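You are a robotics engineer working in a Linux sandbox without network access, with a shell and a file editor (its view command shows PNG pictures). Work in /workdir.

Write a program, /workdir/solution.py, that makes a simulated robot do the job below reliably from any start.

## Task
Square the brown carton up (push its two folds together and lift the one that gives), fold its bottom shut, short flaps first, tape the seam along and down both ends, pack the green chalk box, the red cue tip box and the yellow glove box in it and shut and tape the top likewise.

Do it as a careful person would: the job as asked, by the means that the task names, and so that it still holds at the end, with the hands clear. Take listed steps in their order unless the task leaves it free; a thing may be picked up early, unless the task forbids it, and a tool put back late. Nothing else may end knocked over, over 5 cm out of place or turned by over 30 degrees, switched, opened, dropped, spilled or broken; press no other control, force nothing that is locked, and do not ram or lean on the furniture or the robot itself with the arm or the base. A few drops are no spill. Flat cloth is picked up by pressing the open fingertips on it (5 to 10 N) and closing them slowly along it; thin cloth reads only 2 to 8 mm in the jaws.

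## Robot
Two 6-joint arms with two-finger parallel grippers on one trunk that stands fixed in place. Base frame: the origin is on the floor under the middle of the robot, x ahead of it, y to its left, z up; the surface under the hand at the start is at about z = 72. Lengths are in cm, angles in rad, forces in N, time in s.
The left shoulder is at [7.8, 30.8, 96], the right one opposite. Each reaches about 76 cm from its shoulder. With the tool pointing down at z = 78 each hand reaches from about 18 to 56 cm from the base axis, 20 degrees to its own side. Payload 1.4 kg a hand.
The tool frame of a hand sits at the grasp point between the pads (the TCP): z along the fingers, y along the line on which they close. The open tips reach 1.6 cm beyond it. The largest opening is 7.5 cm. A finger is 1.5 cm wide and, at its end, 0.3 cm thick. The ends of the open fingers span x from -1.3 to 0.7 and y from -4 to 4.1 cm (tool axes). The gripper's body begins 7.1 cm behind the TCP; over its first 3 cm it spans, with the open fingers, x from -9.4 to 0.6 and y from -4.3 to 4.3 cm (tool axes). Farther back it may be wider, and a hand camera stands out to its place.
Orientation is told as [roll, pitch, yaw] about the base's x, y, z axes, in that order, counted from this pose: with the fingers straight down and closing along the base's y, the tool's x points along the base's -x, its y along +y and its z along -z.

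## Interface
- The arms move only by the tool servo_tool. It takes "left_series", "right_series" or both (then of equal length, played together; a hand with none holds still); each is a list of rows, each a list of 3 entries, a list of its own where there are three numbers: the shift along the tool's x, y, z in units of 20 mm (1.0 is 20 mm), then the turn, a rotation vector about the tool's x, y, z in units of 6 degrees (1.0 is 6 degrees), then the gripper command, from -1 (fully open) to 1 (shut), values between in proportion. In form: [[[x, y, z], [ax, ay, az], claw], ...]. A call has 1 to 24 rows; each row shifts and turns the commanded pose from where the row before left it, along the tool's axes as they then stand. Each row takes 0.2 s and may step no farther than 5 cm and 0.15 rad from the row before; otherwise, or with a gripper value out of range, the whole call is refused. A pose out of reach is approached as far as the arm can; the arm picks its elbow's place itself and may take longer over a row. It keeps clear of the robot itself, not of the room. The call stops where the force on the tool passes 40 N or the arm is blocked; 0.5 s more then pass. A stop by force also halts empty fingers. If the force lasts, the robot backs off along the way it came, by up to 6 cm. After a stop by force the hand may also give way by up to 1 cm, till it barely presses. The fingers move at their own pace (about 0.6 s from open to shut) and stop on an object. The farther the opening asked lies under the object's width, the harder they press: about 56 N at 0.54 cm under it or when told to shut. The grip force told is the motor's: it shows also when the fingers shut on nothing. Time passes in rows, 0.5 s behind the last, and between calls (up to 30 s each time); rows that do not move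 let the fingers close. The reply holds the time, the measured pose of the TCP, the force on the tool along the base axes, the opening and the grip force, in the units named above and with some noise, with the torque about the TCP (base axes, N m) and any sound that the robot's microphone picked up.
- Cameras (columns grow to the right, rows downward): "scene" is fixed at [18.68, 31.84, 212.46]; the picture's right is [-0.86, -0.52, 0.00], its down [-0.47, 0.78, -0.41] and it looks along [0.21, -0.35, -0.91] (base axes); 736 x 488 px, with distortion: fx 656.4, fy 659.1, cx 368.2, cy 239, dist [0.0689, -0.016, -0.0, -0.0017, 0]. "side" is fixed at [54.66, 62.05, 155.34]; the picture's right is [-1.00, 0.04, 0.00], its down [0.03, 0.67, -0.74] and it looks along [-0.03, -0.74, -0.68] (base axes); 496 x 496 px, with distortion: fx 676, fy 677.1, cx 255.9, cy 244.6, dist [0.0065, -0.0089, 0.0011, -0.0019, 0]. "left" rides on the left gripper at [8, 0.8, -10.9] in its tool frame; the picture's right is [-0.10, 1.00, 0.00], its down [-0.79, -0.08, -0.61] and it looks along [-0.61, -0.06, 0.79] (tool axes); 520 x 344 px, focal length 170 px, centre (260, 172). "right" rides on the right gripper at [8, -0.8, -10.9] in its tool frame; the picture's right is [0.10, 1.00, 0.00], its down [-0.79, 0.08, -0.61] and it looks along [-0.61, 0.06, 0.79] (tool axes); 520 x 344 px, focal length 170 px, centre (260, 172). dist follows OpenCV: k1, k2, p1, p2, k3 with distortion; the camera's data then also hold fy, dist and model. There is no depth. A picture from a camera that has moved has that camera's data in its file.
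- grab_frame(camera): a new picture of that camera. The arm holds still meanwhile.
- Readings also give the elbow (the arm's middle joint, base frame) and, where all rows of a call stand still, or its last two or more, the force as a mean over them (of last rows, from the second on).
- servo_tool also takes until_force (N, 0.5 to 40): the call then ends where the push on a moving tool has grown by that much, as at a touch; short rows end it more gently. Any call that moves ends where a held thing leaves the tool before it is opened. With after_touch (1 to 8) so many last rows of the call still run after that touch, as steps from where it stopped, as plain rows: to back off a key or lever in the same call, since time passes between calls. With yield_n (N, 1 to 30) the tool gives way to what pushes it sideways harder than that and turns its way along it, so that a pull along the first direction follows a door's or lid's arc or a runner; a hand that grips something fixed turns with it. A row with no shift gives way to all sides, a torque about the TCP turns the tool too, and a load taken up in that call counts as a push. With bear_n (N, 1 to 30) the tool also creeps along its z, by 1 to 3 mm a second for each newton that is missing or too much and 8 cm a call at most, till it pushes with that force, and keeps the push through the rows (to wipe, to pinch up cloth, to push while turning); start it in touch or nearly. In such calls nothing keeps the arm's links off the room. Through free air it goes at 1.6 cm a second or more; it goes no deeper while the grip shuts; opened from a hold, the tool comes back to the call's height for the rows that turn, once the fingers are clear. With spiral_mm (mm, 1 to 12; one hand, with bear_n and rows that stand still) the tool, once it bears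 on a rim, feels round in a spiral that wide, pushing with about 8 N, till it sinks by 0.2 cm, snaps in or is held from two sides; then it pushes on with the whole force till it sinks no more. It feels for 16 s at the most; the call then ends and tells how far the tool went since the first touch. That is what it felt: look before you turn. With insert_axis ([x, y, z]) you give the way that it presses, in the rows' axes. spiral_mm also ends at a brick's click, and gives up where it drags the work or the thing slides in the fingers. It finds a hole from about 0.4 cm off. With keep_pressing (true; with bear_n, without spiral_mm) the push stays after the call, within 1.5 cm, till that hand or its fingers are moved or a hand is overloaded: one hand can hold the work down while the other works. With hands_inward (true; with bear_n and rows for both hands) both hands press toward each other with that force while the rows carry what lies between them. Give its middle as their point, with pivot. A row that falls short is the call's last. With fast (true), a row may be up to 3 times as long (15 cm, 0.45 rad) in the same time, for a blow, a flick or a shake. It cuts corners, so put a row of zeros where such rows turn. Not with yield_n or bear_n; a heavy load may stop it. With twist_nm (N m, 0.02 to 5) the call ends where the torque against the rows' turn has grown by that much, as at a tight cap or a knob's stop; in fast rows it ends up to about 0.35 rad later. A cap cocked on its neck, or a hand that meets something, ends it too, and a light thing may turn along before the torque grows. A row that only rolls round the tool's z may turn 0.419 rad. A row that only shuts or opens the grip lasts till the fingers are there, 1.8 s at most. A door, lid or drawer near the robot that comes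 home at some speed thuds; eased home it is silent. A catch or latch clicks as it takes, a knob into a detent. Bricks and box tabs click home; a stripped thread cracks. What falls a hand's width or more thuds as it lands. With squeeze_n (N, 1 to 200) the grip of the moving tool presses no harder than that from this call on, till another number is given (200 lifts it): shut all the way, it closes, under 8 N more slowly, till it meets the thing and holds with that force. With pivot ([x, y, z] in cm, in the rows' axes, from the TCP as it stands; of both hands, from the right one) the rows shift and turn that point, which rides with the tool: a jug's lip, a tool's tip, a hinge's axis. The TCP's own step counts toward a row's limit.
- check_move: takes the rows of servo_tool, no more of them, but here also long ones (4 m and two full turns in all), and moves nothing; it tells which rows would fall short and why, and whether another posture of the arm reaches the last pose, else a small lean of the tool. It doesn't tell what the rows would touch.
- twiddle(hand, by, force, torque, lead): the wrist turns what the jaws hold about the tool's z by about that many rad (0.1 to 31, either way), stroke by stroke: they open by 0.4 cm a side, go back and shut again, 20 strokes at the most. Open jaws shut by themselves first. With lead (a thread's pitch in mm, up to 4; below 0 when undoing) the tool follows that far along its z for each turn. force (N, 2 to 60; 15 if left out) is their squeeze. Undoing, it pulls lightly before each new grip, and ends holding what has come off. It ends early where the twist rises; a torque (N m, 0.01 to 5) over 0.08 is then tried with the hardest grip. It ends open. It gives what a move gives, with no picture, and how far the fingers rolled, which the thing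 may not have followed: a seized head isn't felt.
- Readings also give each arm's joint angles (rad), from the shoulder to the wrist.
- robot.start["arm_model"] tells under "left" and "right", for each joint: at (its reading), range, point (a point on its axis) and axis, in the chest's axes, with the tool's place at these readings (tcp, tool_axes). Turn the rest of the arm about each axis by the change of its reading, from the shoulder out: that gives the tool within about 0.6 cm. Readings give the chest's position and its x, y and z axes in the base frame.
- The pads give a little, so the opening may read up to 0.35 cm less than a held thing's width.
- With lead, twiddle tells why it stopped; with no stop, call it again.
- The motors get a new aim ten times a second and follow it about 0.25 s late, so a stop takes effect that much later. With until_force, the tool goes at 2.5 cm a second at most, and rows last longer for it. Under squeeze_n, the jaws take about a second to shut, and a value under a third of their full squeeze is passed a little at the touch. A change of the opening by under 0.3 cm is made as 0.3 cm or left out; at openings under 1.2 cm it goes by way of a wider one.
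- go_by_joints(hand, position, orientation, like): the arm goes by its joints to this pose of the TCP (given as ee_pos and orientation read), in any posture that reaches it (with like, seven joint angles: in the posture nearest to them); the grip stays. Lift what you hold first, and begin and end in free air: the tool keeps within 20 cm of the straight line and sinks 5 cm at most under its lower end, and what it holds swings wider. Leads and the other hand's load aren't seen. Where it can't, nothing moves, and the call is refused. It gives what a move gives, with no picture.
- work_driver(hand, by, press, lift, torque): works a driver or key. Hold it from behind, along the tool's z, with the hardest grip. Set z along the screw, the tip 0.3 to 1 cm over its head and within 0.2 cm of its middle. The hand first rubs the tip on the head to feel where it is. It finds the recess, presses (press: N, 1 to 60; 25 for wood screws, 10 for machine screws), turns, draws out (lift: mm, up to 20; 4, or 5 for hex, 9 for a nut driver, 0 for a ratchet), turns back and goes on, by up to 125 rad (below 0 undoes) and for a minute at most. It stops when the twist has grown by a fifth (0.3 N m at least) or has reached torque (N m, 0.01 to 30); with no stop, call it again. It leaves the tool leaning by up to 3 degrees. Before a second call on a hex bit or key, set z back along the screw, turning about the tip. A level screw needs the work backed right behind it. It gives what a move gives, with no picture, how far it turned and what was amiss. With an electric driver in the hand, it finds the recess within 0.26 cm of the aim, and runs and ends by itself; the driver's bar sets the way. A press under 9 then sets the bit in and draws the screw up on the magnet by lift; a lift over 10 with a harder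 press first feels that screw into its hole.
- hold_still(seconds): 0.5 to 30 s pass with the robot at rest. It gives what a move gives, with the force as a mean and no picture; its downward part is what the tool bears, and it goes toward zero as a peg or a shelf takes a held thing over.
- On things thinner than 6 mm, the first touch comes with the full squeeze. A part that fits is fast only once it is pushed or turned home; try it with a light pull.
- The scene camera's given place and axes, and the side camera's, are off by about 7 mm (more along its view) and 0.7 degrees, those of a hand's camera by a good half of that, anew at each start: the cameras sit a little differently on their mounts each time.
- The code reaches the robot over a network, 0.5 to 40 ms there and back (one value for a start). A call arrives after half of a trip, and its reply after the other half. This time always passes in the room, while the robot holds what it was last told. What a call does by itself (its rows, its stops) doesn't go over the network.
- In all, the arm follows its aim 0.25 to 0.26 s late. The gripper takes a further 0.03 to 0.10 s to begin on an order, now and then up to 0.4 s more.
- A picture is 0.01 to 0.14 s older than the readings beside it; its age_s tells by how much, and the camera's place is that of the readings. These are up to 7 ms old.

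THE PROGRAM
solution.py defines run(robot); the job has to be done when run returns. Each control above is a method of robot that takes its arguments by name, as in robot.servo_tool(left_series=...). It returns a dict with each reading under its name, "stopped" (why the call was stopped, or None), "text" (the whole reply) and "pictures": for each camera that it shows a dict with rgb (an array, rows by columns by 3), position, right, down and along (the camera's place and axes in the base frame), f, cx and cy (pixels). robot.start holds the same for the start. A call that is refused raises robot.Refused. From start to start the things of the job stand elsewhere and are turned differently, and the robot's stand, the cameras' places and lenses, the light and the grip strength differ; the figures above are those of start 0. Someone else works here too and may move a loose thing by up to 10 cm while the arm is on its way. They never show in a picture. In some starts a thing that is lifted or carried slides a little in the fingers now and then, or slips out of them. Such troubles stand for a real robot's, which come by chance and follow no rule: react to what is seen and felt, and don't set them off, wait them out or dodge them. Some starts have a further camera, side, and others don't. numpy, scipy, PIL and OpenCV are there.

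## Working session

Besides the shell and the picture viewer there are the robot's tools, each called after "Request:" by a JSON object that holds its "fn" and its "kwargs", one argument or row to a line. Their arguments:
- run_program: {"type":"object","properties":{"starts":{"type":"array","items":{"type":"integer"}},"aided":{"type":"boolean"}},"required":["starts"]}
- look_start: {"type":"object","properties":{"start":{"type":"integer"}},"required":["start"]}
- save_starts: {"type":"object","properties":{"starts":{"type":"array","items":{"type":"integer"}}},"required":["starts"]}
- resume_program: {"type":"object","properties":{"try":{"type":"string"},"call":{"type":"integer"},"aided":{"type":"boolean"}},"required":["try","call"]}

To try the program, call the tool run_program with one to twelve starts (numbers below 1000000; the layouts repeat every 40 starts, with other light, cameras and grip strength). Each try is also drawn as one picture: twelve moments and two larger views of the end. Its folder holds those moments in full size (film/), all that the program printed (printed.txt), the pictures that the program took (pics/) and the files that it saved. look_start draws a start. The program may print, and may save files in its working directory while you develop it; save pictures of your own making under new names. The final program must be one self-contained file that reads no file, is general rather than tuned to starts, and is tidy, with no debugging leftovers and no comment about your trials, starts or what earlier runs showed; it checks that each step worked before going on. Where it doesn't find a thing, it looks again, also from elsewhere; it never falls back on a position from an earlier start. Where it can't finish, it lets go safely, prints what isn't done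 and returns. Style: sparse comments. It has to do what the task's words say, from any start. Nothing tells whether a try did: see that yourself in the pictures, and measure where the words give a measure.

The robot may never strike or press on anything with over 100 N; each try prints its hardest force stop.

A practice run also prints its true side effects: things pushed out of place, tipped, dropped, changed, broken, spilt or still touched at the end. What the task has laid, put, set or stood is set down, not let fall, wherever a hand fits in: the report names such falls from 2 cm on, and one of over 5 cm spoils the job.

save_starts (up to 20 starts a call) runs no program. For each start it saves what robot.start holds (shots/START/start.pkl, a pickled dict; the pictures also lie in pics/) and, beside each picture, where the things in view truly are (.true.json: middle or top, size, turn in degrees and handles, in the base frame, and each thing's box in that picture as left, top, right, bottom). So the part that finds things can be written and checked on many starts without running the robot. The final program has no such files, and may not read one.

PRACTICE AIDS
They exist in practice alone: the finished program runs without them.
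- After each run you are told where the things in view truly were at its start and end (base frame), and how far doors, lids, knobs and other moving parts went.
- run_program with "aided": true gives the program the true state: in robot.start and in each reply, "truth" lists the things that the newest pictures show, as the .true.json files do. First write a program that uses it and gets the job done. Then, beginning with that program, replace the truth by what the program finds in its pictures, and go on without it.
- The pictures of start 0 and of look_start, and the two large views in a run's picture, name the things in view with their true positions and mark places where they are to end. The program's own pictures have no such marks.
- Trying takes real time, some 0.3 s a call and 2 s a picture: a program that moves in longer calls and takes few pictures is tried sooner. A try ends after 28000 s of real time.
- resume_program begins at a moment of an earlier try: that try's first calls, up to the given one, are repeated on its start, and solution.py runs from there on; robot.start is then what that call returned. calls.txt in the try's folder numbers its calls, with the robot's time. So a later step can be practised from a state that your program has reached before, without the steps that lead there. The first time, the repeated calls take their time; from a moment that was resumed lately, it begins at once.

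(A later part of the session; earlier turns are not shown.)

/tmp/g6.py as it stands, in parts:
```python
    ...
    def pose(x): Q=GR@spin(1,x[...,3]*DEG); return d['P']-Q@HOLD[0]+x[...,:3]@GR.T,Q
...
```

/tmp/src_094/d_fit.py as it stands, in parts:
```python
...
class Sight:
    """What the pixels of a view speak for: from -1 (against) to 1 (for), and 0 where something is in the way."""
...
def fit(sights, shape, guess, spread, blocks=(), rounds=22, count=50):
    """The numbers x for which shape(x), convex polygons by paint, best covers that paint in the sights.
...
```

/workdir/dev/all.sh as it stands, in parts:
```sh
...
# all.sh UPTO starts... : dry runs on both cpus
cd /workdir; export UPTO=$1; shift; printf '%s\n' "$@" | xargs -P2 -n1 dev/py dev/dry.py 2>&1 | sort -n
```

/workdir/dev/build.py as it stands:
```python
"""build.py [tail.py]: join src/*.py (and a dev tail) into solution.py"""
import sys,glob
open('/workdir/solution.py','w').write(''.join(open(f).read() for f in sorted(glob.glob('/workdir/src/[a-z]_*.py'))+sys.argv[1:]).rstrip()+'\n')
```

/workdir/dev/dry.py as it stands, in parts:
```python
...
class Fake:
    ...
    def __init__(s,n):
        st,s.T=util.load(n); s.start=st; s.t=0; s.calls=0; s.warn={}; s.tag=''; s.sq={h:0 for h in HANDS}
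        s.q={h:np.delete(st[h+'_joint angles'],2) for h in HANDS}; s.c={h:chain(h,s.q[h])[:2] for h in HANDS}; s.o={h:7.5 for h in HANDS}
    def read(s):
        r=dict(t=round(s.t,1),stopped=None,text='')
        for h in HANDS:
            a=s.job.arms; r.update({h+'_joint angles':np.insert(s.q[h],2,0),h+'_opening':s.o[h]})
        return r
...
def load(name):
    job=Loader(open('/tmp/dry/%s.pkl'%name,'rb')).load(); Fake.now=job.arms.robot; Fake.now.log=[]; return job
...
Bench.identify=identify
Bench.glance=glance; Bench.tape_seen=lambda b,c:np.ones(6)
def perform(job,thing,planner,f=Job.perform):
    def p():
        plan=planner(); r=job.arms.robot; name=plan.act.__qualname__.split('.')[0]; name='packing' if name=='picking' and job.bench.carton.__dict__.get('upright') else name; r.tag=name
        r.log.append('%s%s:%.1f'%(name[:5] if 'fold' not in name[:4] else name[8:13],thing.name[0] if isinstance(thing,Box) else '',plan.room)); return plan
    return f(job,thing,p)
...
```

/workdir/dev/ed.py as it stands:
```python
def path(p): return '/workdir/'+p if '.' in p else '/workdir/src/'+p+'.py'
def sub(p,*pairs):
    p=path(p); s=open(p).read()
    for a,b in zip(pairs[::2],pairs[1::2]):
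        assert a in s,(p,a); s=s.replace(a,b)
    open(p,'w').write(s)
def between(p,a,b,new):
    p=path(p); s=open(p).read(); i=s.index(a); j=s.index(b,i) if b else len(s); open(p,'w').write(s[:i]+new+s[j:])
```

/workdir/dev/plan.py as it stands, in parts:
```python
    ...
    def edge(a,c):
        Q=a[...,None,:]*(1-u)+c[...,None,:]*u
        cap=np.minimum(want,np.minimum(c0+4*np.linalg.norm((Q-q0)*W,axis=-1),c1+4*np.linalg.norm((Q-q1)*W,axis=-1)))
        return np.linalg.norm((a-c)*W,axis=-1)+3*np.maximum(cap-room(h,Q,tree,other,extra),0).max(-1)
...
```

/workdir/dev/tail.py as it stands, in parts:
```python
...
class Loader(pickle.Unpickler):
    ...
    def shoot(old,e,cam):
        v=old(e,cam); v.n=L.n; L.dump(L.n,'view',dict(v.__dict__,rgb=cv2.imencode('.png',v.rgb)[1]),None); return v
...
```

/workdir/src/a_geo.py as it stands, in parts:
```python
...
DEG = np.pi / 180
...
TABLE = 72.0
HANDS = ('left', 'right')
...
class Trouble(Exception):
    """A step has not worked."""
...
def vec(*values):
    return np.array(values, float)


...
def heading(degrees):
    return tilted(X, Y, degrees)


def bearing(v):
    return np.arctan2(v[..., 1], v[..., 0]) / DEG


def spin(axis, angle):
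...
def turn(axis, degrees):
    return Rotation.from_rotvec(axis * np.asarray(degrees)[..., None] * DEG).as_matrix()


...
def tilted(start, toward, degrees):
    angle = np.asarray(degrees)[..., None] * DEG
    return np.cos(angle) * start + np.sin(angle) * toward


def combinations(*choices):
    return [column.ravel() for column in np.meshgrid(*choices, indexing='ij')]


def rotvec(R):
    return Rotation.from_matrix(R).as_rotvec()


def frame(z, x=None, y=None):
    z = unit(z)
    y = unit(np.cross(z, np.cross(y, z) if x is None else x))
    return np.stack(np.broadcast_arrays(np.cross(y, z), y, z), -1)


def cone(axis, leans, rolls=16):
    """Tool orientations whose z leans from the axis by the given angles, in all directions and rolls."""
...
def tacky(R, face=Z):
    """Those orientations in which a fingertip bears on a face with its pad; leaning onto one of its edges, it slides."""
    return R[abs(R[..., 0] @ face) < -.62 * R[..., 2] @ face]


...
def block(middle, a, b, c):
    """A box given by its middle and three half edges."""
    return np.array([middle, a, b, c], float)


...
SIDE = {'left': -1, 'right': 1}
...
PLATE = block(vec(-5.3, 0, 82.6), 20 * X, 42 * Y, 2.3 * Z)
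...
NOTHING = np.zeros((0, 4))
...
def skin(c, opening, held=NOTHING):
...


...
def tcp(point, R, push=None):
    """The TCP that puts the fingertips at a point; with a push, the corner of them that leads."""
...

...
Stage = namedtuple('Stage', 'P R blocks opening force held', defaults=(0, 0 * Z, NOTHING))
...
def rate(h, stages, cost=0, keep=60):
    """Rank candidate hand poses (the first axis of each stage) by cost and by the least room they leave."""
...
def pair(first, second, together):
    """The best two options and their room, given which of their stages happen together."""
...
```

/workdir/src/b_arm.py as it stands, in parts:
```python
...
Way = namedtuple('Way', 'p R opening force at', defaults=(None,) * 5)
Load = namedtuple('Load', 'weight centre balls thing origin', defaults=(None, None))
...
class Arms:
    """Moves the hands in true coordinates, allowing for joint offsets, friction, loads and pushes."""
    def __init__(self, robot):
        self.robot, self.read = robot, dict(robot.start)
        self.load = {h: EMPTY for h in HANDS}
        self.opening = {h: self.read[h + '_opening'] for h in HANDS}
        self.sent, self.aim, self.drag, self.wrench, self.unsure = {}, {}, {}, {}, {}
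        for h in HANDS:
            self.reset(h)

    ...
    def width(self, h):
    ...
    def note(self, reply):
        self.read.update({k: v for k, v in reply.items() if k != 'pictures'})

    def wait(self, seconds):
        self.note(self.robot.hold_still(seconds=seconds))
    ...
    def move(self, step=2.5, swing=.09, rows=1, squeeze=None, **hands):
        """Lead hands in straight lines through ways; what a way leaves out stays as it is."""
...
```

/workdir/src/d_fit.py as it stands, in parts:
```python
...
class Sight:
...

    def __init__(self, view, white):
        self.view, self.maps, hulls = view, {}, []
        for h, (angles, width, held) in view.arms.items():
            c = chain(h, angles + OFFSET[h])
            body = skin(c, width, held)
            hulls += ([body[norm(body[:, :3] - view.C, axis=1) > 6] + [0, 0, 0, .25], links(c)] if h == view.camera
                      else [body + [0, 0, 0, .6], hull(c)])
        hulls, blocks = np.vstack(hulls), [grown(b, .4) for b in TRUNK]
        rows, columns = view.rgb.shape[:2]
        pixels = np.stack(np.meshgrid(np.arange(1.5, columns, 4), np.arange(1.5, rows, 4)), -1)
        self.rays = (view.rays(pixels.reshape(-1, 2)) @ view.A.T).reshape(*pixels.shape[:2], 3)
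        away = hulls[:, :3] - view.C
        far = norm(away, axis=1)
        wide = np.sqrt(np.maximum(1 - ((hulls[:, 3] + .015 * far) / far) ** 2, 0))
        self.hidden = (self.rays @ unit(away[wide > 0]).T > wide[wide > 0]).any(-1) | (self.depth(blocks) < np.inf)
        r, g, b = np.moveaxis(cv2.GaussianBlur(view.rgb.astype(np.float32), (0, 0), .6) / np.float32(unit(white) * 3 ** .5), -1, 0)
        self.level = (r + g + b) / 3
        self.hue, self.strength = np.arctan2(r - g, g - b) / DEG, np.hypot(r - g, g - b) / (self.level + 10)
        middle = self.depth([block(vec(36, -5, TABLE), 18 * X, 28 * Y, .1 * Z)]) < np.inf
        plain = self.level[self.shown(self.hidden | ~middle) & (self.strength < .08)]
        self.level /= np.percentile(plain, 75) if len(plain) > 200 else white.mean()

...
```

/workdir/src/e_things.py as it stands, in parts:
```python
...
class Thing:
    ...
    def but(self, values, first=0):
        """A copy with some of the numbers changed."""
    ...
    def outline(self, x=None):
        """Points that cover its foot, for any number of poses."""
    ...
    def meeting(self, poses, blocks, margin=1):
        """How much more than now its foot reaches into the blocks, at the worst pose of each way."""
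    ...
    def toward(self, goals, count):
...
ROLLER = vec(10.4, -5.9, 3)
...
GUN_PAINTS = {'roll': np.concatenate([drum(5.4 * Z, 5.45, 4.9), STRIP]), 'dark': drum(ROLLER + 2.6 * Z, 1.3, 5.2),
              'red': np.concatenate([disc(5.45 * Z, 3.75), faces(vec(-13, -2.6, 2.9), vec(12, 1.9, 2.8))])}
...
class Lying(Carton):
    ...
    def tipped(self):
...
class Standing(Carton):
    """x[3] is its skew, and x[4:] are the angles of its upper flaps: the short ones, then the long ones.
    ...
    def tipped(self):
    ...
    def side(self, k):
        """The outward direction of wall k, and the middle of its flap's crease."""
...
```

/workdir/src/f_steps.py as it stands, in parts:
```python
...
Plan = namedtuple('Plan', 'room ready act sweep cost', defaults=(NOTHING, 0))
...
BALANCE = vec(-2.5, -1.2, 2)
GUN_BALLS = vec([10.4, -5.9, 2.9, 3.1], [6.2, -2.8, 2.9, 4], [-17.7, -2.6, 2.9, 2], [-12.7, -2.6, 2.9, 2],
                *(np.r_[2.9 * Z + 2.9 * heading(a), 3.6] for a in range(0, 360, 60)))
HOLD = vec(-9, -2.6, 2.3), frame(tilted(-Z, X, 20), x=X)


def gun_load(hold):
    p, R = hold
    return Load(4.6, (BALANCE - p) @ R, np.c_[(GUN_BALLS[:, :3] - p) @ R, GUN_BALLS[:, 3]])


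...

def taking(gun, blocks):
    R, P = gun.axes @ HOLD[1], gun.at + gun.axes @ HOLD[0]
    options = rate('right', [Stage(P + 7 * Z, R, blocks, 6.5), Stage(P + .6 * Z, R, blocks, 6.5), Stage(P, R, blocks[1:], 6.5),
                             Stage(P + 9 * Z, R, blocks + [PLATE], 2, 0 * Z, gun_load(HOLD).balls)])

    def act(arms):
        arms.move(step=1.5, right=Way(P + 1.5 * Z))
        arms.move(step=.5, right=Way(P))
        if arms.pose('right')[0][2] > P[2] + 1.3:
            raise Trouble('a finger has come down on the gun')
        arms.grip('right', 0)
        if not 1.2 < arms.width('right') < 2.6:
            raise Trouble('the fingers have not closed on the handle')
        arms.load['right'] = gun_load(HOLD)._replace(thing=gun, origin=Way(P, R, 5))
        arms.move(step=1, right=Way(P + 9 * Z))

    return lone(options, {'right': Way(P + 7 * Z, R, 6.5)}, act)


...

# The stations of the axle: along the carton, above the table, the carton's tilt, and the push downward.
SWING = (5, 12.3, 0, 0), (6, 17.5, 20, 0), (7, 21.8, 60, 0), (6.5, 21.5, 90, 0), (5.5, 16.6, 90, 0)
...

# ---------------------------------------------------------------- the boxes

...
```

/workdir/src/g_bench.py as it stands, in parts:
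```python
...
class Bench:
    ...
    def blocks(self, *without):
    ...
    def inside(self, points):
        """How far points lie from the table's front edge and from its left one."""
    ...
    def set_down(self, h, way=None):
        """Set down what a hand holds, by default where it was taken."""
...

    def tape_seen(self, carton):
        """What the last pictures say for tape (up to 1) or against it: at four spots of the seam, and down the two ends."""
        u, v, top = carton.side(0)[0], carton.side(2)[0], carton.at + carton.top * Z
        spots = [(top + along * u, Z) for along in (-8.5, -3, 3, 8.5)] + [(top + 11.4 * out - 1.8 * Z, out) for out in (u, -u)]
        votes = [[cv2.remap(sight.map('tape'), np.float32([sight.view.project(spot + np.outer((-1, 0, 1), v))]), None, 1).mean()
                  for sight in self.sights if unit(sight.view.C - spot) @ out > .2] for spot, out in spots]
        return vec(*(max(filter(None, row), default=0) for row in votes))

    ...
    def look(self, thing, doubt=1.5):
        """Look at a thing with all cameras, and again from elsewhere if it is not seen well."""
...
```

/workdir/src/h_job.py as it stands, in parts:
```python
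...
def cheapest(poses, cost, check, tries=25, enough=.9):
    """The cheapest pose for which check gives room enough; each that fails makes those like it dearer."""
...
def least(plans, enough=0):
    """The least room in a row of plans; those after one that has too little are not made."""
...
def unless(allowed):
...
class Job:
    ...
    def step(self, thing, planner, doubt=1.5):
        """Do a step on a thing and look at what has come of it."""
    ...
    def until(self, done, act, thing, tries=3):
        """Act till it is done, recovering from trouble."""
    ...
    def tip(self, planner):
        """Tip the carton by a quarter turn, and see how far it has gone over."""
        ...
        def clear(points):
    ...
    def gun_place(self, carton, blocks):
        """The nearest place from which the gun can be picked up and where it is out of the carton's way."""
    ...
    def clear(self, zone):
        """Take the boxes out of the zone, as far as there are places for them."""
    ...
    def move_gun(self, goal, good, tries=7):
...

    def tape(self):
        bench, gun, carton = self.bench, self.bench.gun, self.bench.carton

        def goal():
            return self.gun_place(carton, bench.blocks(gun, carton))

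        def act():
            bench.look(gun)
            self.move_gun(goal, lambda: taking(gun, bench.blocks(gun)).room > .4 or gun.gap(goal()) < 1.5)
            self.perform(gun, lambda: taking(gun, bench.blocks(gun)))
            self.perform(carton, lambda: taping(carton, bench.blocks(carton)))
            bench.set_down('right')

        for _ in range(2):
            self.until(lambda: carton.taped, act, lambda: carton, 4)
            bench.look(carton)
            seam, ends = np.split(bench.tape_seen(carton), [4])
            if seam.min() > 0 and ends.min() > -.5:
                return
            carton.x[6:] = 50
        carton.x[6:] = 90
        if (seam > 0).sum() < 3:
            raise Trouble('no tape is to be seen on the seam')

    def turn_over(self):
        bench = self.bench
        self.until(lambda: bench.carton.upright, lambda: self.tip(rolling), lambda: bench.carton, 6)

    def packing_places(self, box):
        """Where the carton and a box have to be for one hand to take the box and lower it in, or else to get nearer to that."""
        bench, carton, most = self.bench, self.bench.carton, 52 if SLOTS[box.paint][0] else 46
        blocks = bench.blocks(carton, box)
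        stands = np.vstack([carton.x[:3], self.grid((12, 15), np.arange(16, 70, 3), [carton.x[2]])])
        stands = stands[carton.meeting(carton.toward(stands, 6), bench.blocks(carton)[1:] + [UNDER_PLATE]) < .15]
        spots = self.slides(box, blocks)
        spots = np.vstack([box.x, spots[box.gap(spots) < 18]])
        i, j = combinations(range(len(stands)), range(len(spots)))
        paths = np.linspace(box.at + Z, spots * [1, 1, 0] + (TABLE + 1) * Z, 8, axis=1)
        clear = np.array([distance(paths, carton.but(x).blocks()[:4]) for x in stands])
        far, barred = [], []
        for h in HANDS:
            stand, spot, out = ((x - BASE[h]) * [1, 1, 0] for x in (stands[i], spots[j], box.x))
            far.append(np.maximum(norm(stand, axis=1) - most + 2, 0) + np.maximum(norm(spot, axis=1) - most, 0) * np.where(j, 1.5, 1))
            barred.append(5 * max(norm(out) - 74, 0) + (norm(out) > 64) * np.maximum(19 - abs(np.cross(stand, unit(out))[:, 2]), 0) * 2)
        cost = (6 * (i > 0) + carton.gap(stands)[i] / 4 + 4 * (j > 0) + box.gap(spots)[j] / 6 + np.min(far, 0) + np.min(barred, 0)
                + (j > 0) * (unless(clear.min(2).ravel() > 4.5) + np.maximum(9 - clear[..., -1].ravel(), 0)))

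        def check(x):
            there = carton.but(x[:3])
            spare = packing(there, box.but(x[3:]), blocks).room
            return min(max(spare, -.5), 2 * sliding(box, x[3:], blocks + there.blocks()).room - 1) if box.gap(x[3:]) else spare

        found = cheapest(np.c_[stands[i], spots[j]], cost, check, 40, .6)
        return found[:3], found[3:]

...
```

```bash
cd /workdir; cp -r src /tmp/src_c21; cat > /tmp/e1.py <<'E'
from ed import *
sub('b_arm',"""        self.robot, self.read = robot, dict(robot.start)
""","""        self.robot, self.read, self.heard = robot, dict(robot.start), ''
""","""        self.read.update({k: v for k, v in reply.items() if k != 'pictures'})
""","""        self.read.update({k: v for k, v in reply.items() if k != 'pictures'})
        self.heard += reply.get('heard') or ''
""")
between('f_steps',"def gun_load(hold):","def taking(gun",'''GUN_LOAD = Load(4.6, (BALANCE - HOLD[0]) @ HOLD[1], np.c_[(GUN_BALLS[:, :3] - HOLD[0]) @ HOLD[1], GUN_BALLS[:, 3]])


def taping(carton, blocks, slip=None):
    """The left hand holds the flaps down while the gun goes up the far end, along the seam and down the near end.

    slip tells how far the roller is from its place in the hand. The action tells whether it has sounded like one strip."""
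    u, v, top = carton.side(0)[0], carton.side(2)[0], carton.at + carton.top * Z
    shut = blocks + carton.but([90] * 4, 4).blocks()

    def gun(along, up, pitch, forward=0, down=0, roller=ROLLER, aside=0):
        point, axes = top + along * u + aside * v + up * Z, frame(-v, x=tilted(-u, -Z, pitch))
        return Way(point + axes @ (HOLD[0] - roller), axes @ HOLD[1], None, forward * u - down * Z, point)

    path = ((-15, 1, 84), (-14.5, -3.3, 84), (-12.5, 1.6, 84), (-5, 1.6, 78), (0, 1.6, 68), (4, 1.6, 60), (9, 1.6, 50),
            (13, 1, 46), (12.6, -3, 46), (12.6, -3, 64), (15.5, -3, 64), (16.5, 7, 64))
    right = rate('right', [Stage(*gun(*at)[:2], blocks + [PLATE], 2, 0 * Z, GUN_LOAD.balls) for at in path])
    twist, lean, flip = combinations(np.arange(-40, 41, 10), np.arange(-50, 51, 10), (1, -1))
    across = heading(bearing(v) + twist)
    A, B = frame(tilted(-Z, np.cross(across, Z), lean), y=flip[:, None] * across), tacky(cone(-Z, (25, 35, 45, 55)))
    a, b = tcp(top + 7 * u, A, -Z), tcp(top + 2 * u + 5.5 * v, B, -Z)
    beside = rate('left', [Stage(b + 3 * Z, B, shut), Stage(b + 1.2 * Z, B, shut, 0, -20 * Z)], B[:, 2, 2] + 1, 200)
    j, _, second = pair(beside, right, [(0, 3), (0, len(path) - 1)] + [(1, k) for k in range(3, len(path))])
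    B, b, swing = B[j], b[j], rotvec(np.swapaxes(A, 1, 2) @ B[j])
    both = rate('left', [Stage(a + 6.5 * Z, A, shut, 6), Stage(a + 1.2 * Z, A, shut, 6, -16 * Z)]
                + [Stage(a + k * (b - a) + 3 * Z, A @ turn(swing, k / DEG), shut) for k in (.25, .5, .75)],
                abs(twist) / 50 + abs(lean) / 80 + (abs(A[:, 2, 0]) > .55) + norm(swing, axis=1) / 4, 150)
    i, _, first = pair(both, right, [(0, 0), (0, 3), (2, 3), (3, 3), (4, 3)] + [(1, k) for k in range(4)])
    A, a, slant = A[i], a[i], np.cos(twist[i] * DEG)
    wide = np.clip((17.3 - 15 * np.sin(carton.x[6:].min() * DEG)) / slant, 5, 7.5)

    def act(arms):
        roller, steer, sounds = ROLLER + slip(), 0, []

        def roll(*places):
            nonlocal steer
            arms.move(step=.6, right=[gun(*at, roller=roller, aside=steer) for at in places])
            p, R = arms.pose('right')
            along, aside, up = np.array([u, v, Z]) @ (p + R @ HOLD[1].T @ (roller - HOLD[0]) - top)
            steer = np.clip(steer - .6 * aside, -1.2, 1.2)
            return along, up

        def seam(*stations):
            for along in stations:
                roll((along, level, np.interp(along, [-11, -5, 9, 11], [82, 78, 50, 46]), 1, 7 if along < 10 else 5))
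            listen()

        def listen():
            sounds.append(arms.heard)
            arms.heard = ''

        arms.move(step=.7, left=[Way(a + 2 * Z), Way(a, None, 5 / slant, -4 * Z), Way(force=-16 * Z)])
        if arms.pose('left')[0][2] > a[2] + 1.5:
            raise Trouble('the long flaps do not go down')
        roll((-14.5, -3.3, 84))
        listen()
        wall = roll((-12.6, -3.3, 84), (-12.6, -3.3, 84, 4.5), (-12.6, -.6, 84, 4.5))[0]
        for height in np.arange(0, 3.7, .4):
            along, up = roll((-12.6, height, 84, 3))
            if along > wall + 1.1:
                break
        level = roll((along + .5, up, 82, 0, 4), (along + .5, up, 82, 0, 7))[1]
        if level < -.3:
            raise Trouble('the roller has not come up onto the carton')
        level = np.clip(level, .8, 2.2)
        listen()
        seam(-7.5, -5)
        arms.move(left=[Way(a + 3 * Z + v, force=0 * Z), Way(b + 2.5 * Z, B, 0)])
        arms.move(step=.6, left=[Way(b, force=-3 * Z), Way(force=-20 * Z)])
        seam(-2.5, 0, 2.2)
        seam(4.4, 6.7, 9, 11)
        roll((12.4, level, 46, 0, 3), (13.2, level - .6, 46, 0, 1))
        roll((13, level - 2, 46, 0, 1), (12.6, level - 2.2, 46, -4.5), (12.6, level - 4.6, 46, -4.5, 1))
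        listen()
        roll(*((12.7, level - 4.6, pitch, -4.5, 1) for pitch in (52, 58, 64)))
        carton.x[6:] = 90
        roll((15.5, level - 4.6, 64))
        with suppress(Trouble):
            arms.move(left=Way(b + 3 * Z, force=0 * Z))
            arms.move(step=1.5, right=gun(16.5, 7, 64, roller=roller))
        return 'snap' in arms.heard and all('rip' in heard and 'snap' not in heard for heard in sounds[1:])

    return Plan(min(first, second), {'left': Way(a + 7 * Z, A, wide), 'right': gun(*path[0])}, act)


''')
sub('f_steps',"gun_load(HOLD).balls","GUN_LOAD.balls","gun_load(HOLD)._replace","GUN_LOAD._replace","frame(tilted(-Z, X, 20), x=X)\n\n\nGUN","frame(tilted(-Z, X, 20), x=X)\nGUN")
sub('d_fit',"def __init__(self, view, white):","def __init__(self, view, white, loads=True):","body = skin(c, width, held)","body = skin(c, width, held if loads else NOTHING)")
sub('g_bench',"    def tape_seen(self, carton):",'''    def slip(self):
        """How far the roller of the held gun is from where it should be, in the gun's axes."""
        def shape(x):
            Q = axes @ spin(1, x[:, 3] * DEG)
            return {'roll': (p + x[:, :3] @ axes.T)[:, None, None] + (GUN_PAINTS['roll'] - HOLD[0]) @ np.swapaxes(Q, 1, 2)[:, None]}

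        (p, R), load = self.arms.pose('right'), self.arms.load['right']
        axes, sights = R @ HOLD[1].T, [Sight(self.eyes.shoot(h), self.white[h], False) for h in HANDS]
        found = fit(sights, shape, np.zeros(4), (.5, .3, 1, 2))
        if found.fill < .4 or self.arms.width('right') < 1.2:
            raise Trouble('the gun is not in the fingers as it was taken')
        off = found.x[:3] + (spin(1, found.x[3] * DEG) - np.eye(3)) @ (ROLLER - HOLD[0])
        if norm(off) > 2.2:
            self.arms.load['right'] = load._replace(origin=load.origin._replace(p=load.origin.p - self.gun.axes @ found.x[:3]))
            raise Trouble('the gun has slid in the fingers')
        return off

    def tape_seen(self, carton):''')
between('h_job',"    def tape(self):","    def turn_over",'''    def tape(self):
        """Tape the seam, and once more while the strip has not sounded and looked whole."""
        bench, gun, carton, passes = self.bench, self.bench.gun, self.bench.carton, []

        def goal():
            return self.gun_place(carton, bench.blocks(gun, carton))

        def act():
            bench.look(gun)
            self.move_gun(goal, lambda: taking(gun, bench.blocks(gun)).room > .4 or gun.gap(goal()) < 1.5)
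            self.perform(gun, lambda: taking(gun, bench.blocks(gun)))
            sounded = self.perform(carton, lambda: taping(carton, bench.blocks(carton), bench.slip))
            bench.set_down('right')
            bench.look(carton)
            seam, ends = np.split(bench.tape_seen(carton), [4])
            passes.append(int(sounded) + int(seam.min() > 0 and ends.min() > -.5))
            if not done():
                carton.x[6:] = 50

        def done():
            return sum(passes) >= 2 and passes[-1] > 0

        self.until(done, act, lambda: carton, 7)

''')
between('f_steps',"# The stations of the axle","# ---------------------------------------------------------------- the boxes",'''def on_axle(carton, blocks, path, result):
    """Two fingertips hold the carton by its long walls, like an axle, and take it through stations.

    These are a pose on the table, the axle's place along and above that, the carton's tilt, and the push downward."""
    long, high = (11.4, 9.1) if isinstance(carton, Standing) else (9.1, 11.4)
    body, options, found = block(vec(-path[0][1], 0, high - path[0][2]), long * X, 7.8 * Y, high * Z), {}, {}

    def axle(x, along, height, tilt, _, share=1):
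        return vec(*x[:2], TABLE + height) + along * heading(x[2]), spin(2, x[2] * DEG) @ spin(1, -share * tilt * DEG)

    def hand(h, R, follow, station, gap, force):
        (p, Q), out = axle(*station, follow), SIDE[h] * heading(station[0][2] + 90)
        return Way(tcp(p + (7.8 + gap) * out, Q @ R, -out), Q @ R, 0, -force * out - station[4] * Z)

    for h in HANDS:
        aside, flip, lean, roll, follow = combinations((36, 44, 50, 56, 62), (1, -1), (-20, -10, 0, 10), range(0, 360, 15), (-.4, 0, .3))
        R = turn(Y, roll) @ frame(-SIDE[h] * Y, x=Z) @ spin(1, lean * DEG) @ spin(0, flip * aside * DEG)
        stages = [Stage(way.p, way.R, blocks + [body @ Q.T + np.outer((1, 0, 0, 0), p)], 0, way.force)
                  for gap, force, stations in ((1, 9, path), (3, 0, (path[0], path[-1]))) for station in stations
                  for way, (p, Q) in [(hand(h, R, follow, station, gap, force), axle(*station))]]
        cost = np.interp(aside, [36, 44, 50, 62], [2.5, .4, 0, .3]) + abs(lean + 8) / 30 + abs(follow) - follow / 2
        options[h], found[h] = rate(h, stages, cost, 100), (R, follow, aside)
    *picks, spare = pair(options['left'], options['right'], [(k, k) for k in range(len(path))])
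    found = {h: [column[i] for column in found[h]] for h, i in zip(HANDS, picks)}
    squeeze = np.interp(min(aside for *_, aside in found.values()), [36, 44, 50], [12, 8.5, 7.5])

    def at(station, force, gap=0):
        return {h: hand(h, R, follow, station, gap, force) for h, (R, follow, _) in found.items()}

    def act(arms):
        arms.move(step=1, **at(path[0], 0, .5))
        for station in path:
            arms.move(step=.7, rows=3, **at(station, squeeze))
            if sum(SIDE[h] * (arms.goal(h)[0] - arms.pose(h)[0]) @ heading(station[0][2] + 90) for h in HANDS) > 2.2:
                raise Trouble('the carton has slipped from the fingertips')
        arms.move(step=.7, **at(path[-1], 0, 3))
        return result

    return Plan(spare, at(path[0], 0, 3), act)


SWING = (5, 12.3, 0, 0), (6, 17.5, 20, 0), (7, 21.8, 60, 0), (6.5, 21.5, 90, 0), (5.5, 16.6, 90, 0)
TOPPLE = ((-4.6, 16, 0, 0), (-4.6, 16, 0, 2), (-12, 16.1, 26, 2), (-17, 14.4, 44, 1), (-20.3, 11.8, 60, 0), (-21.5, 7.5, 79, 0),
          (-13, 6.3, 84, 0), (-13, 4.3, 90, 0))


def rolling(carton, blocks):
    """From its flaps the carton is lifted and swings onto an end wall; from there it is tipped over that wall's edge."""
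    path = SWING if isinstance(carton, Standing) else TOPPLE
    return on_axle(carton, blocks, [(carton.x, *station) for station in path], carton.tipped())


def hoisting(carton, goal, blocks):
    """The carton hangs from the axle, just clear of the table, and is carried to the goal."""
    along, height = (0, 15) if isinstance(carton, Standing) else (-2.4, 17)
    ups = (carton.x, 0), (carton.x, 2.2), *((x, 2.2) for x in carton.toward(goal, 2)), (goal, -.3)
    return on_axle(carton, blocks, [(x, along, height + up, 0, 0) for x, up in ups], carton.but(goal))


''')
E
dev/py /tmp/e1.py; python3 dev/build.py; cat dev/rlog.py | head -20; ls /tmp/dry | grep '_5.pkl' | wc -l
cat > /tmp/r1.py <<'E'
from dry import *
for n in range(40):
    try: job=load('%d_5'%n)
    except Exception: continue
    b=job.bench; c=b.carton; bl=b.blocks(c); s=''
    for k in (c,c.tipped()):
        t=time.time(); p=rolling(k,bl); a=[round(np.arcsin(abs(w.R[:,1]@c.axes[:,1]))/DEG) for w in p.ready.values()]; s+=' room%.1f %s'%(p.room,a)
    print(n,np.round(c.x[:3]),'gap%.0f'%c.gap(job.work),s,'cpu%.1f'%(time.time()-t))
E
dev/py /tmp/r1.py
```

```text
import pickle,runpy,numpy as np,glob
np.set_printoptions(precision=2,suppress=True,linewidth=170)
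def rlog(run):
    f=open(f'/workdir/runs/{run}/log.pkl','rb'); L=[]
    while True:
        try: L.append(pickle.load(f))
        except EOFError: return L
def src():
    G={}; exec(''.join(open(f).read() for f in sorted(glob.glob('/workdir/src/[a-z]_*.py'))),G); return G
40
0 [ 39. -15. 145.] gap4  room3.0 [49, 49] room2.0 [60, 49] cpu0.3
1 [ 43.  -8. 140.] gap0  room3.0 [49, 49] room2.7 [55, 49] cpu0.6
2 [ 42.  -7. 140.] gap0  room3.0 [49, 49] room3.0 [55, 49] cpu0.8
3 [ 43. -10. 140.] gap0  room3.0 [49, 49] room1.1 [56, 49] cpu0.2
4 [ 42. -17. 145.] gap0  room3.0 [49, 49] room0.9 [60, 49] cpu0.2
5 [ 36.  -5. 142.] gap0  room3.0 [49, 49] room2.7 [49, 55] cpu1.7
6 [ 40.  -7. 140.] gap2  room3.0 [49, 49] room2.9 [60, 49] cpu0.5
7 [ 43. -10. 140.] gap0  room3.0 [49, 49] room1.1 [62, 49] cpu0.2
8 [ 42. -12. 140.] gap0  room3.0 [49, 49] room2.8 [56, 49] cpu0.3
9 [ 42.  -7. 152.] gap0  room3.0 [49, 49] room2.5 [49, 49] cpu0.8
10 [ 42.  -7. 140.] gap0  room3.0 [49, 49] room3.0 [55, 49] cpu0.7
11 [ 43.  -6. 140.] gap0  room3.0 [49, 49] room2.0 [60, 49] cpu0.3
12 [ 39.  -8. 140.] gap4  room3.0 [49, 49] room2.8 [46, 49] cpu0.6
13 [ 42.  -0. 142.] gap0  room3.0 [49, 49] room2.8 [60, 49] cpu0.5
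14 [ 41.  -4. 145.] gap1  room3.0 [49, 49] room3.0 [60, 49] cpu0.6
15 [ 42. -16. 142.] gap0  room3.0 [49, 49] room2.6 [62, 49] cpu0.5
16 [ 42. -17. 152.] gap2  room3.0 [49, 49] room1.0 [60, 49] cpu0.2
17 [ 41. -11. 140.] gap0  room3.0 [49, 49] room2.4 [60, 49] cpu0.4
18 [ 42.  -7. 140.] gap0  room3.0 [49, 49] room3.0 [55, 49] cpu0.7
19 [ 38.  -9. 130.] gap0  room2.9 [49, 49] room2.9 [62, 55] cpu0.4
20 [ 42.  -6. 140.] gap0  room3.0 [49, 49] room2.1 [60, 49] cpu0.3
21 [ 41.  -0. 145.] gap0  room3.0 [49, 49] room3.0 [49, 49] cpu1.5
22 [ 42.  -9. 140.] gap0  room3.0 [49, 49] room2.6 [55, 49] cpu0.5
23 [ 42.  -5. 140.] gap2  room3.0 [49, 49] room2.8 [55, 49] cpu0.7
24 [ 42.  -6. 140.] gap0  room3.0 [49, 49] room2.6 [49, 49] cpu0.9
25 [ 42.  -7. 140.] gap0  room3.0 [49, 49] room2.5 [49, 49] cpu0.8
26 [ 43.  -7. 140.] gap0  room3.0 [49, 49] room1.7 [60, 49] cpu0.2
27 [ 43. -14. 142.] gap0  room3.0 [49, 49] room3.0 [56, 49] cpu0.5
28 [ 43.  -4. 140.] gap0  room3.0 [49, 49] room2.0 [60, 49] cpu0.3
29 [ 42.  -1. 142.] gap0  room3.0 [49, 49] room3.0 [60, 49] cpu0.6
30 [ 41.  -1. 140.] gap0  room3.0 [49, 49] room2.9 [62, 49] cpu0.5
31 [ 39.  -4. 140.] gap4  room3.0 [49, 49] room1.4 [60, 49] cpu0.6
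32 [ 43.  -6. 140.] gap0  room3.0 [49, 49] room3.0 [56, 49] cpu0.3
33 [ 43. -11. 140.] gap0  room3.0 [49, 49] room1.4 [56, 49] cpu0.2
34 [ 39. -12. 130.] gap0  room3.0 [49, 49] room-0.1 [60, 49] cpu0.1
35 [ 42.  -7. 140.] gap0  room3.0 [49, 49] room3.0 [55, 49] cpu0.9
36 [ 42.  -9. 140.] gap0  room3.0 [49, 49] room1.7 [60, 49] cpu0.3
37 [ 43.  -5. 140.] gap0  room3.0 [49, 49] room3.0 [55, 49] cpu0.9
38 [ 39.  -8. 132.] gap0  room3.0 [49, 49] room2.6 [56, 49] cpu0.3
39 [ 41.   0. 142.] gap0  room3.0 [49, 49] room3.0 [49, 49] cpu1.5
```

```bash
cd /workdir; cat > /tmp/e2.py <<'E'
from ed import *
between('h_job',"    def turn_over(self):","    def packing_places",'''    def room_to_turn(self, carton):
        blocks = self.bench.blocks(self.bench.carton)
        return least([lambda: rolling(carton, blocks)] + [lambda: rolling(carton.tipped(), blocks)] * isinstance(carton, Standing))

    def turning_place(self):
        bench, carton = self.bench, self.bench.carton
        blocks, work = bench.blocks(carton), Standing([*self.work, 0, 0, 0, 0, 0])
        home = (work if isinstance(carton, Standing) else work.tipped()).x[:3]
        poses = home + np.transpose(combinations(np.arange(-8, 7, 2), np.arange(-8, 13, 2), (-10, -5, 0, 5, 10)))
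        cost = (carton.gap(poses) / 4 + carton.but(home).gap(poses) / 2 + 10 * carton.meeting(carton.toward(poses, 3), blocks[1:])
                + unless(bench.inside(poses * [1, 1, 0]).min(1) > min(bench.inside(home * [1, 1, 0]).min(), 10) - 1))
        return cheapest(poses, cost, lambda x: min(self.room_to_turn(carton.but(x)), hoisting(carton, x, blocks).room + .6))

    def turn_over(self):
        bench = self.bench

        def act():
            carton = bench.carton
            self.clear(carton.tipped().outline())
            if self.room_to_turn(carton) < .2:
                goal = self.turning_place()
                if carton.gap(goal) > 1.5:
                    return self.step(carton, lambda: hoisting(carton, goal, bench.blocks(carton)))
            self.tip(rolling)

        self.until(lambda: bench.carton.upright, act, lambda: bench.carton, 9)

''')
sub('dev/dry.py',"Bench.glance=glance;","Bench.slip=lambda b:np.zeros(3); Arms.heard=property(lambda a:'rip snap' if sys._getframe(1).f_code.co_name=='act' else 'rip',lambda a,x:None)\nBench.glance=glance;")
E
dev/py /tmp/e2.py; python3 dev/build.py; cat > /tmp/r2.py <<'E'
from dry import *
rng=np.random.default_rng(0)
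for n in [34,3,16,4,31,7,20,28,36,26]:
  for top in (0,1):
    job=load('%d_5'%n); b=job.bench; r=job.arms.robot
    c=b.carton.tipped() if top else b.carton; b.loose[b.loose.index(b.carton)]=b.carton=c
    c.x[:3]+=rng.normal(size=3)*[3,3,10]; x=c.x[:3].copy(); r.warn={}; t=time.time()
    try: job.turn_over(); ok='ok'
    except (Trouble,Stuck) as e: ok='FAIL %s'%e
    print(n,top,np.round(x),ok,' '.join(r.log),r.warn,'cpu%.0f'%(time.time()-t))
E
dev/py /tmp/r2.py
```

```text
34 0 [ 40. -13. 136.] ok on_ax:3.0 on_ax:1.1 {} cpu4
34 1 [ 34.  -7. 134.] ok on_ax:3.0 on_ax:2.6 {} cpu7
3 0 [ 46.  -7. 133.] ok slidig:0.8 on_ax:3.0 slidig:1.0 slidig:3.0 on_ax:3.0 on_ax:1.1 {} cpu12
3 1 [ 32.  -6. 140.] ok on_ax:2.9 {} cpu2
16 0 [ 35. -18. 139.] ok on_ax:3.0 on_ax:1.1 {} cpu4
16 1 [ 32. -15. 149.] ok on_ax:0.7 {} cpu1
4 0 [ 44. -14. 144.] ok slidir:3.0 on_ax:3.0 on_ax:1.2 {} cpu5
4 1 [ 39. -14. 149.] ok on_ax:0.4 {} cpu1
31 0 [ 42.  -4. 133.] ok slidig:3.0 slidir:2.0 on_ax:3.0 on_ax:1.3 {} cpu6
31 1 [ 30.   0. 142.] ok on_ax:1.8 {} cpu3
7 0 [ 40. -11. 138.] ok on_ax:3.0 on_ax:2.2 {} cpu4
7 1 [ 38.  -4. 144.] ok on_ax:1.1 {} cpu1
20 0 [ 40.  -6. 148.] ok on_ax:3.0 on_ax:3.0 {} cpu7
20 1 [ 40.  -4. 155.] ok on_ax:0.3 {} cpu1
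28 0 [ 47.  -1. 143.] ok on_ax:3.0 on_ax:3.0 on_ax:2.0 {} cpu11
28 1 [ 36.   6. 160.] ok slidiy:3.0 slidiy:2.5 on_ax:2.6 {} cpu2
36 0 [ 47.  -5. 144.] ok on_ax:3.0 on_ax:3.0 on_ax:1.7 {} cpu11
36 1 [ 32.  -3. 147.] ok on_ax:3.0 {} cpu4
26 0 [ 39.  -6. 144.] ok on_ax:3.0 on_ax:3.0 {} cpu7
26 1 [ 38.  -5. 133.] ok on_ax:3.0 on_ax:1.7 {} cpu5
```

```bash
cd /workdir; cat dev/sq5.py | cut -c1-250; dev/py dev/sq5.py $(ls runs | grep '^105_\|^103_\|^094_') 2>&1 | cut -c1-150 | head -70
```

```text
from an import *
import re,sys
for run in sys.argv[1:]:
    L=rlog(run); tr=open(f'/workdir/runs/{run}/trace.txt').read().split('\n'); G_=glances(run)
    for k,l in enumerate(tr):
        if 'ACT squaring' not in l: continue
        a=int(l.split()[0]); e_=next(m for m in tr[k+1:] if 'done' in m or 'TROUBLE' in m); b=int(e_.split()[0]); g=G_[max(n for n in G_ if n<=a)]
        OFFSET.update(g['OFFSET']); SHIFT.update(g['SHIFT'])
        f=g['T']['brown carton']; A=spin(2,f['yaw']*DEG); after=G_[min(n for n in G_ if n>b)]['T']['brown carton back wall']['now']
        S=[(e[0],e[2]) for e in L if e[1]=='state' and a<e[0]<=b]; s=''
        for h in HANDS:
            c=chain(h,S[1][1][h][4]); R=A.T@c.R; s+=' %s r%d z%+.2f,%+.2f dn x%+.2f y%+.2f'%(h[0],norm((c.P-BASE[h])[:2]),R[0,2],R[1,2],-R[2,0],-R[2,1])
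        print(run[9:],a,'%3.0f'%(180-after),s,'SHOVESTOP' if b-a==3 else 'stop' if 'limit' in e_ else '')
41 75  31  l r63 z+0.56,+0.58 dn x+0.59 y+0.55 r r35 z-0.58,+0.16 dn x-0.38 y-0.47 
45 106   2  l r48 z+0.64,+0.28 dn x+0.38 y+0.58 r r19 z-0.30,-0.02 dn x-0.27 y-0.13 
45 141   2  l r48 z+0.29,+0.62 dn x+0.49 y+0.48 r r22 z-0.57,-0.18 dn x-0.39 y-0.46 
45 182   2  l r49 z+0.31,+0.46 dn x+0.45 y+0.32 r r24 z-0.57,-0.02 dn x-0.26 y-0.51 SHOVESTOP
45 217  37  l r47 z+0.51,+0.47 dn x+0.44 y+0.53 r r21 z-0.58,-0.17 dn x-0.39 y-0.46 
46 102  35  l r59 z+0.43,+0.55 dn x+0.44 y+0.54 r r22 z-0.48,-0.18 dn x-0.38 y-0.36 
47 75   4  l r53 z+0.57,+0.58 dn x+0.39 y+0.71 r r13 z-0.30,-0.35 dn x-0.41 y-0.20 stop
47 148  37  l r55 z+0.57,+0.40 dn x+0.45 y+0.53 r r32 z-0.57,-0.17 dn x-0.49 y-0.34 
50 75   2  l r57 z+0.68,+0.43 dn x+0.43 y+0.68 r r41 z-0.58,+0.01 dn x-0.36 y-0.45 stop
50 112   2  l r57 z+0.48,+0.65 dn x+0.46 y+0.66 r r38 z-0.57,-0.17 dn x-0.49 y-0.33 stop
50 149   2  l r57 z+0.49,+0.64 dn x+0.46 y+0.66 r r40 z-0.56,+0.17 dn x-0.22 y-0.55 stop
50 172   2  l r58 z+0.45,+0.67 dn x+0.46 y+0.66 r r38 z-0.57,-0.17 dn x-0.49 y-0.34 stop
50 195  34  l r59 z+0.60,+0.55 dn x+0.44 y+0.68 r r36 z-0.48,-0.17 dn x-0.36 y-0.36 
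57 90  35  l r54 z+0.51,+0.47 dn x+0.57 y+0.40 r r26 z-0.48,-0.18 dn x-0.36 y-0.36 
63 73  35  l r61 z+0.46,+0.67 dn x+0.44 y+0.69 r r28 z-0.39,-0.16 dn x-0.33 y-0.27 
68 87   2  l r53 z+0.36,+0.59 dn x+0.43 y+0.54 r r15 z-0.38,-0.33 dn x-0.37 y-0.34 
68 129   2  l r49 z+0.60,+0.36 dn x+0.06 y+0.70 r r14 z-0.38,-0.35 dn x-0.40 y-0.32 stop
68 168   2  l r49 z+0.63,+0.30 dn x+0.22 y+0.66 r r18 z-0.49,-0.17 dn x-0.37 y-0.37 stop
68 322   6  l r48 z+0.59,+0.37 dn x+0.24 y+0.66 r r14 z-0.15,-0.50 dn x-0.44 y+0.28 
68 362  11  l r48 z+0.74,+0.31 dn x+0.56 y+0.58 r r16 z-0.33,-0.48 dn x-0.51 y+0.27 
68 436  10  l r44 z+0.65,+0.49 dn x+0.39 y+0.71 r r15 z-0.35,-0.51 dn x-0.52 y+0.33 
68 475   3  l r47 z+0.38,+0.71 dn x+0.61 y+0.52 r r24 z-0.58,+0.16 dn x-0.14 y-0.58 stop
68 497   8  l r47 z+0.37,+0.71 dn x+0.61 y+0.53 r r24 z-0.58,+0.16 dn x-0.14 y-0.58 stop
80 102   5  l r50 z+0.64,+0.29 dn x+0.38 y+0.59 r r19 z-0.24,-0.49 dn x-0.53 y-0.14 
80 128  10  l r50 z+0.68,+0.44 dn x+0.57 y+0.58 r r20 z-0.34,-0.48 dn x-0.54 y-0.24 
80 169  55  l r61 z+0.43,+0.55 dn x+0.45 y+0.53 r r26 z-0.57,-0.16 dn x-0.25 y-0.54 stop
81 73  36  l r57 z+0.71,+0.38 dn x+0.39 y+0.70 r r31 z-0.39,-0.15 dn x-0.37 y-0.18 
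82 75   7  l r48 z+0.57,+0.39 dn x+0.13 y+0.68 r r31 z-0.58,-0.01 dn x-0.48 y-0.32 stop
82 104   2  l r51 z+0.56,+0.40 dn x+0.42 y+0.55 r r35 z-0.56,-0.17 dn x-0.50 y-0.30 
82 148  11  l r50 z+0.54,+0.44 dn x+0.12 y+0.69 r r29 z-0.58,-0.02 dn x-0.39 y-0.43 
82 175  15  l r51 z+0.54,+0.43 dn x+0.11 y+0.68 r r30 z-0.55,-0.17 dn x-0.49 y-0.31 SHOVESTOP
82 196  15  l r50 z+0.55,+0.41 dn x+0.12 y+0.67 r r30 z-0.58,-0.17 dn x-0.50 y-0.34 SHOVESTOP
82 232  17  l r51 z+0.55,+0.43 dn x+0.14 y+0.68 r r31 z-0.58,-0.01 dn x-0.38 y-0.44 
83 59  35  l r56 z+0.24,+0.50 dn x+0.45 y+0.32 r r21 z-0.37,-0.32 dn x-0.39 y-0.30 
89 92   8  l r51 z+0.55,+0.60 dn x+0.43 y+0.70 r r15 z-0.33,-0.49 dn x-0.59 y-0.06 
89 119   9  l r50 z+0.60,+0.37 dn x+0.25 y+0.66 r r17 z-0.45,-0.34 dn x-0.49 y-0.27 
89 146   9  l r47 z+0.33,+0.23 dn x+0.11 y+0.39 r r17 z-0.47,-0.17 dn x-0.43 y-0.24 
89 202  33  l r49 z+0.62,+0.33 dn x+0.05 y+0.70 r r17 z-0.46,-0.33 dn x-0.55 y-0.12 
90 59  38  l r60 z+0.46,+0.68 dn x+0.60 y+0.56 r r26 z-0.48,+0.00 dn x+0.21 y-0.43 
91 61   8  l r56 z+0.58,+0.57 dn x+0.38 y+0.72 r r17 z-0.17,-0.49 dn x-0.52 y-0.04 
91 89  10  l r55 z+0.60,+0.53 dn x+0.38 y+0.71 r r18 z-0.27,-0.48 dn x-0.53 y-0.15 
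91 115  11  l r53 z+0.61,+0.32 dn x+0.06 y+0.68 r r19 z-0.37,-0.34 dn x-0.47 y-0.18 
91 155  35  l r57 z+0.35,+0.59 dn x+0.44 y+0.52 r r19 z-0.38,-0.33 dn x-0.47 y-0.19 
92 73  35  l r63 z+0.34,+0.60 dn x+0.50 y+0.48 r r35 z-0.57,+0.01 dn x-0.46 y-0.34 
100 73  36  l r51 z+0.51,+0.46 dn x+0.12 y+0.68 r r23 z-0.57,+0.01 dn x-0.47 y-0.33 
101 59  35  l r58 z+0.27,+0.47 dn x+0.44 y+0.32 r r28 z-0.56,-0.17 dn x-0.49 y-0.32 
84 73  38  l r60 z+0.45,+0.54 dn x+0.56 y+0.42 r r25 z-0.48,-0.33 dn x-0.51 y-0.29 
88 121  37  l r58 z+0.25,+0.64 dn x+0.60 y+0.33 r r26 z-0.58,+0.00 dn x-0.48 y-0.34 
93 88   5  l r50 z+0.49,+0.48 dn x+0.28 y+0.62 r r22 z-0.57,-0.17 dn x-0.49 y-0.34 stop
93 117   2  l r46 z+0.33,+0.43 dn x+0.35 y+0.42 r r26 z-0.58,-0.17 dn x-0.58 y-0.17 
93 157  37  l r49 z+0.57,+0.41 dn x+0.46 y+0.54 r r26 z-0.58,+0.16 dn x-0.38 y-0.46 
94 105  36  l r46 z+0.48,+0.49 dn x+0.43 y+0.53 r r18 z-0.49,-0.16 dn x-0.45 y-0.25 
95 136   2  l r47 z+0.32,+0.60 dn x+0.49 y+0.47 r r21 z-0.37,-0.33 dn x-0.46 y-0.17 SHOVESTOP
95 159   2  l r47 z+0.33,+0.60 dn x+0.49 y+0.48 r r21 z-0.35,-0.48 dn x-0.54 y-0.25 SHOVESTOP
95 180   2  l r47 z+0.52,+0.44 dn x+0.44 y+0.53 r r21 z-0.36,-0.33 dn x-0.46 y-0.17 SHOVESTOP
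95 215  34  l r51 z+0.46,+0.51 dn x+0.44 y+0.53 r r20 z-0.47,-0.33 dn x-0.39 y-0.42 
96 109  21  l r62 z+0.39,+0.57 dn x+0.36 y+0.59 r r38 z-0.58,+0.02 dn x-0.47 y-0.34 
96 165   6  l r62 z+0.42,+0.56 dn x+0.37 y+0.59 r r39 z-0.57,+0.00 dn x-0.54 y-0.17 stop
96 205  12  l r59 z+0.37,+0.40 dn x+0.35 y+0.42 r r37 z-0.57,+0.01 dn x-0.36 y-0.44 stop
96 244   5  l r61 z+0.35,+0.60 dn x+0.50 y+0.47 r r35 z-0.56,-0.00 dn x-0.46 y-0.33 SHOVESTOP
96 265   5  l r61 z+0.38,+0.57 dn x+0.35 y+0.59 r r36 z-0.56,+0.00 dn x-0.54 y-0.18 SHOVESTOP
96 286  12  l r61 z+0.38,+0.57 dn x+0.35 y+0.59 r r37 z-0.57,-0.00 dn x-0.35 y-0.45 SHOVESTOP
96 307  13  l r61 z+0.40,+0.56 dn x+0.36 y+0.59 r r38 z-0.57,-0.01 dn x-0.47 y-0.33 SHOVESTOP
96 356   6  l r61 z+0.43,+0.55 dn x+0.35 y+0.60 r r39 z-0.56,+0.00 dn x-0.53 y-0.18 stop
96 397   2  l r60 z+0.42,+0.55 dn x+0.36 y+0.59 r r39 z-0.48,-0.01 dn x-0.46 y-0.13 SHOVESTOP
96 418  13  l r60 z+0.42,+0.55 dn x+0.36 y+0.59 r r39 z-0.56,+0.01 dn x-0.46 y-0.33 stop
96 456   2  l r61 z+0.37,+0.58 dn x+0.49 y+0.47 r r36 z-0.58,+0.01 dn x-0.55 y-0.18 SHOVESTOP
98 88   2  l r55 z+0.48,+0.65 dn x+0.43 y+0.69 r r26 z-0.58,-0.01 dn x+0.23 y-0.53 
98 114  37  l r54 z+0.48,+0.49 dn x+0.10 y+0.68 r r25 z-0.56,-0.16 dn x+0.23 y-0.54 
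99 73  38  l r55 z+0.42,+0.54 dn x+0.56 y+0.40 r r19 z-0.37,-0.33 dn x-0.46 y-0.17 
```

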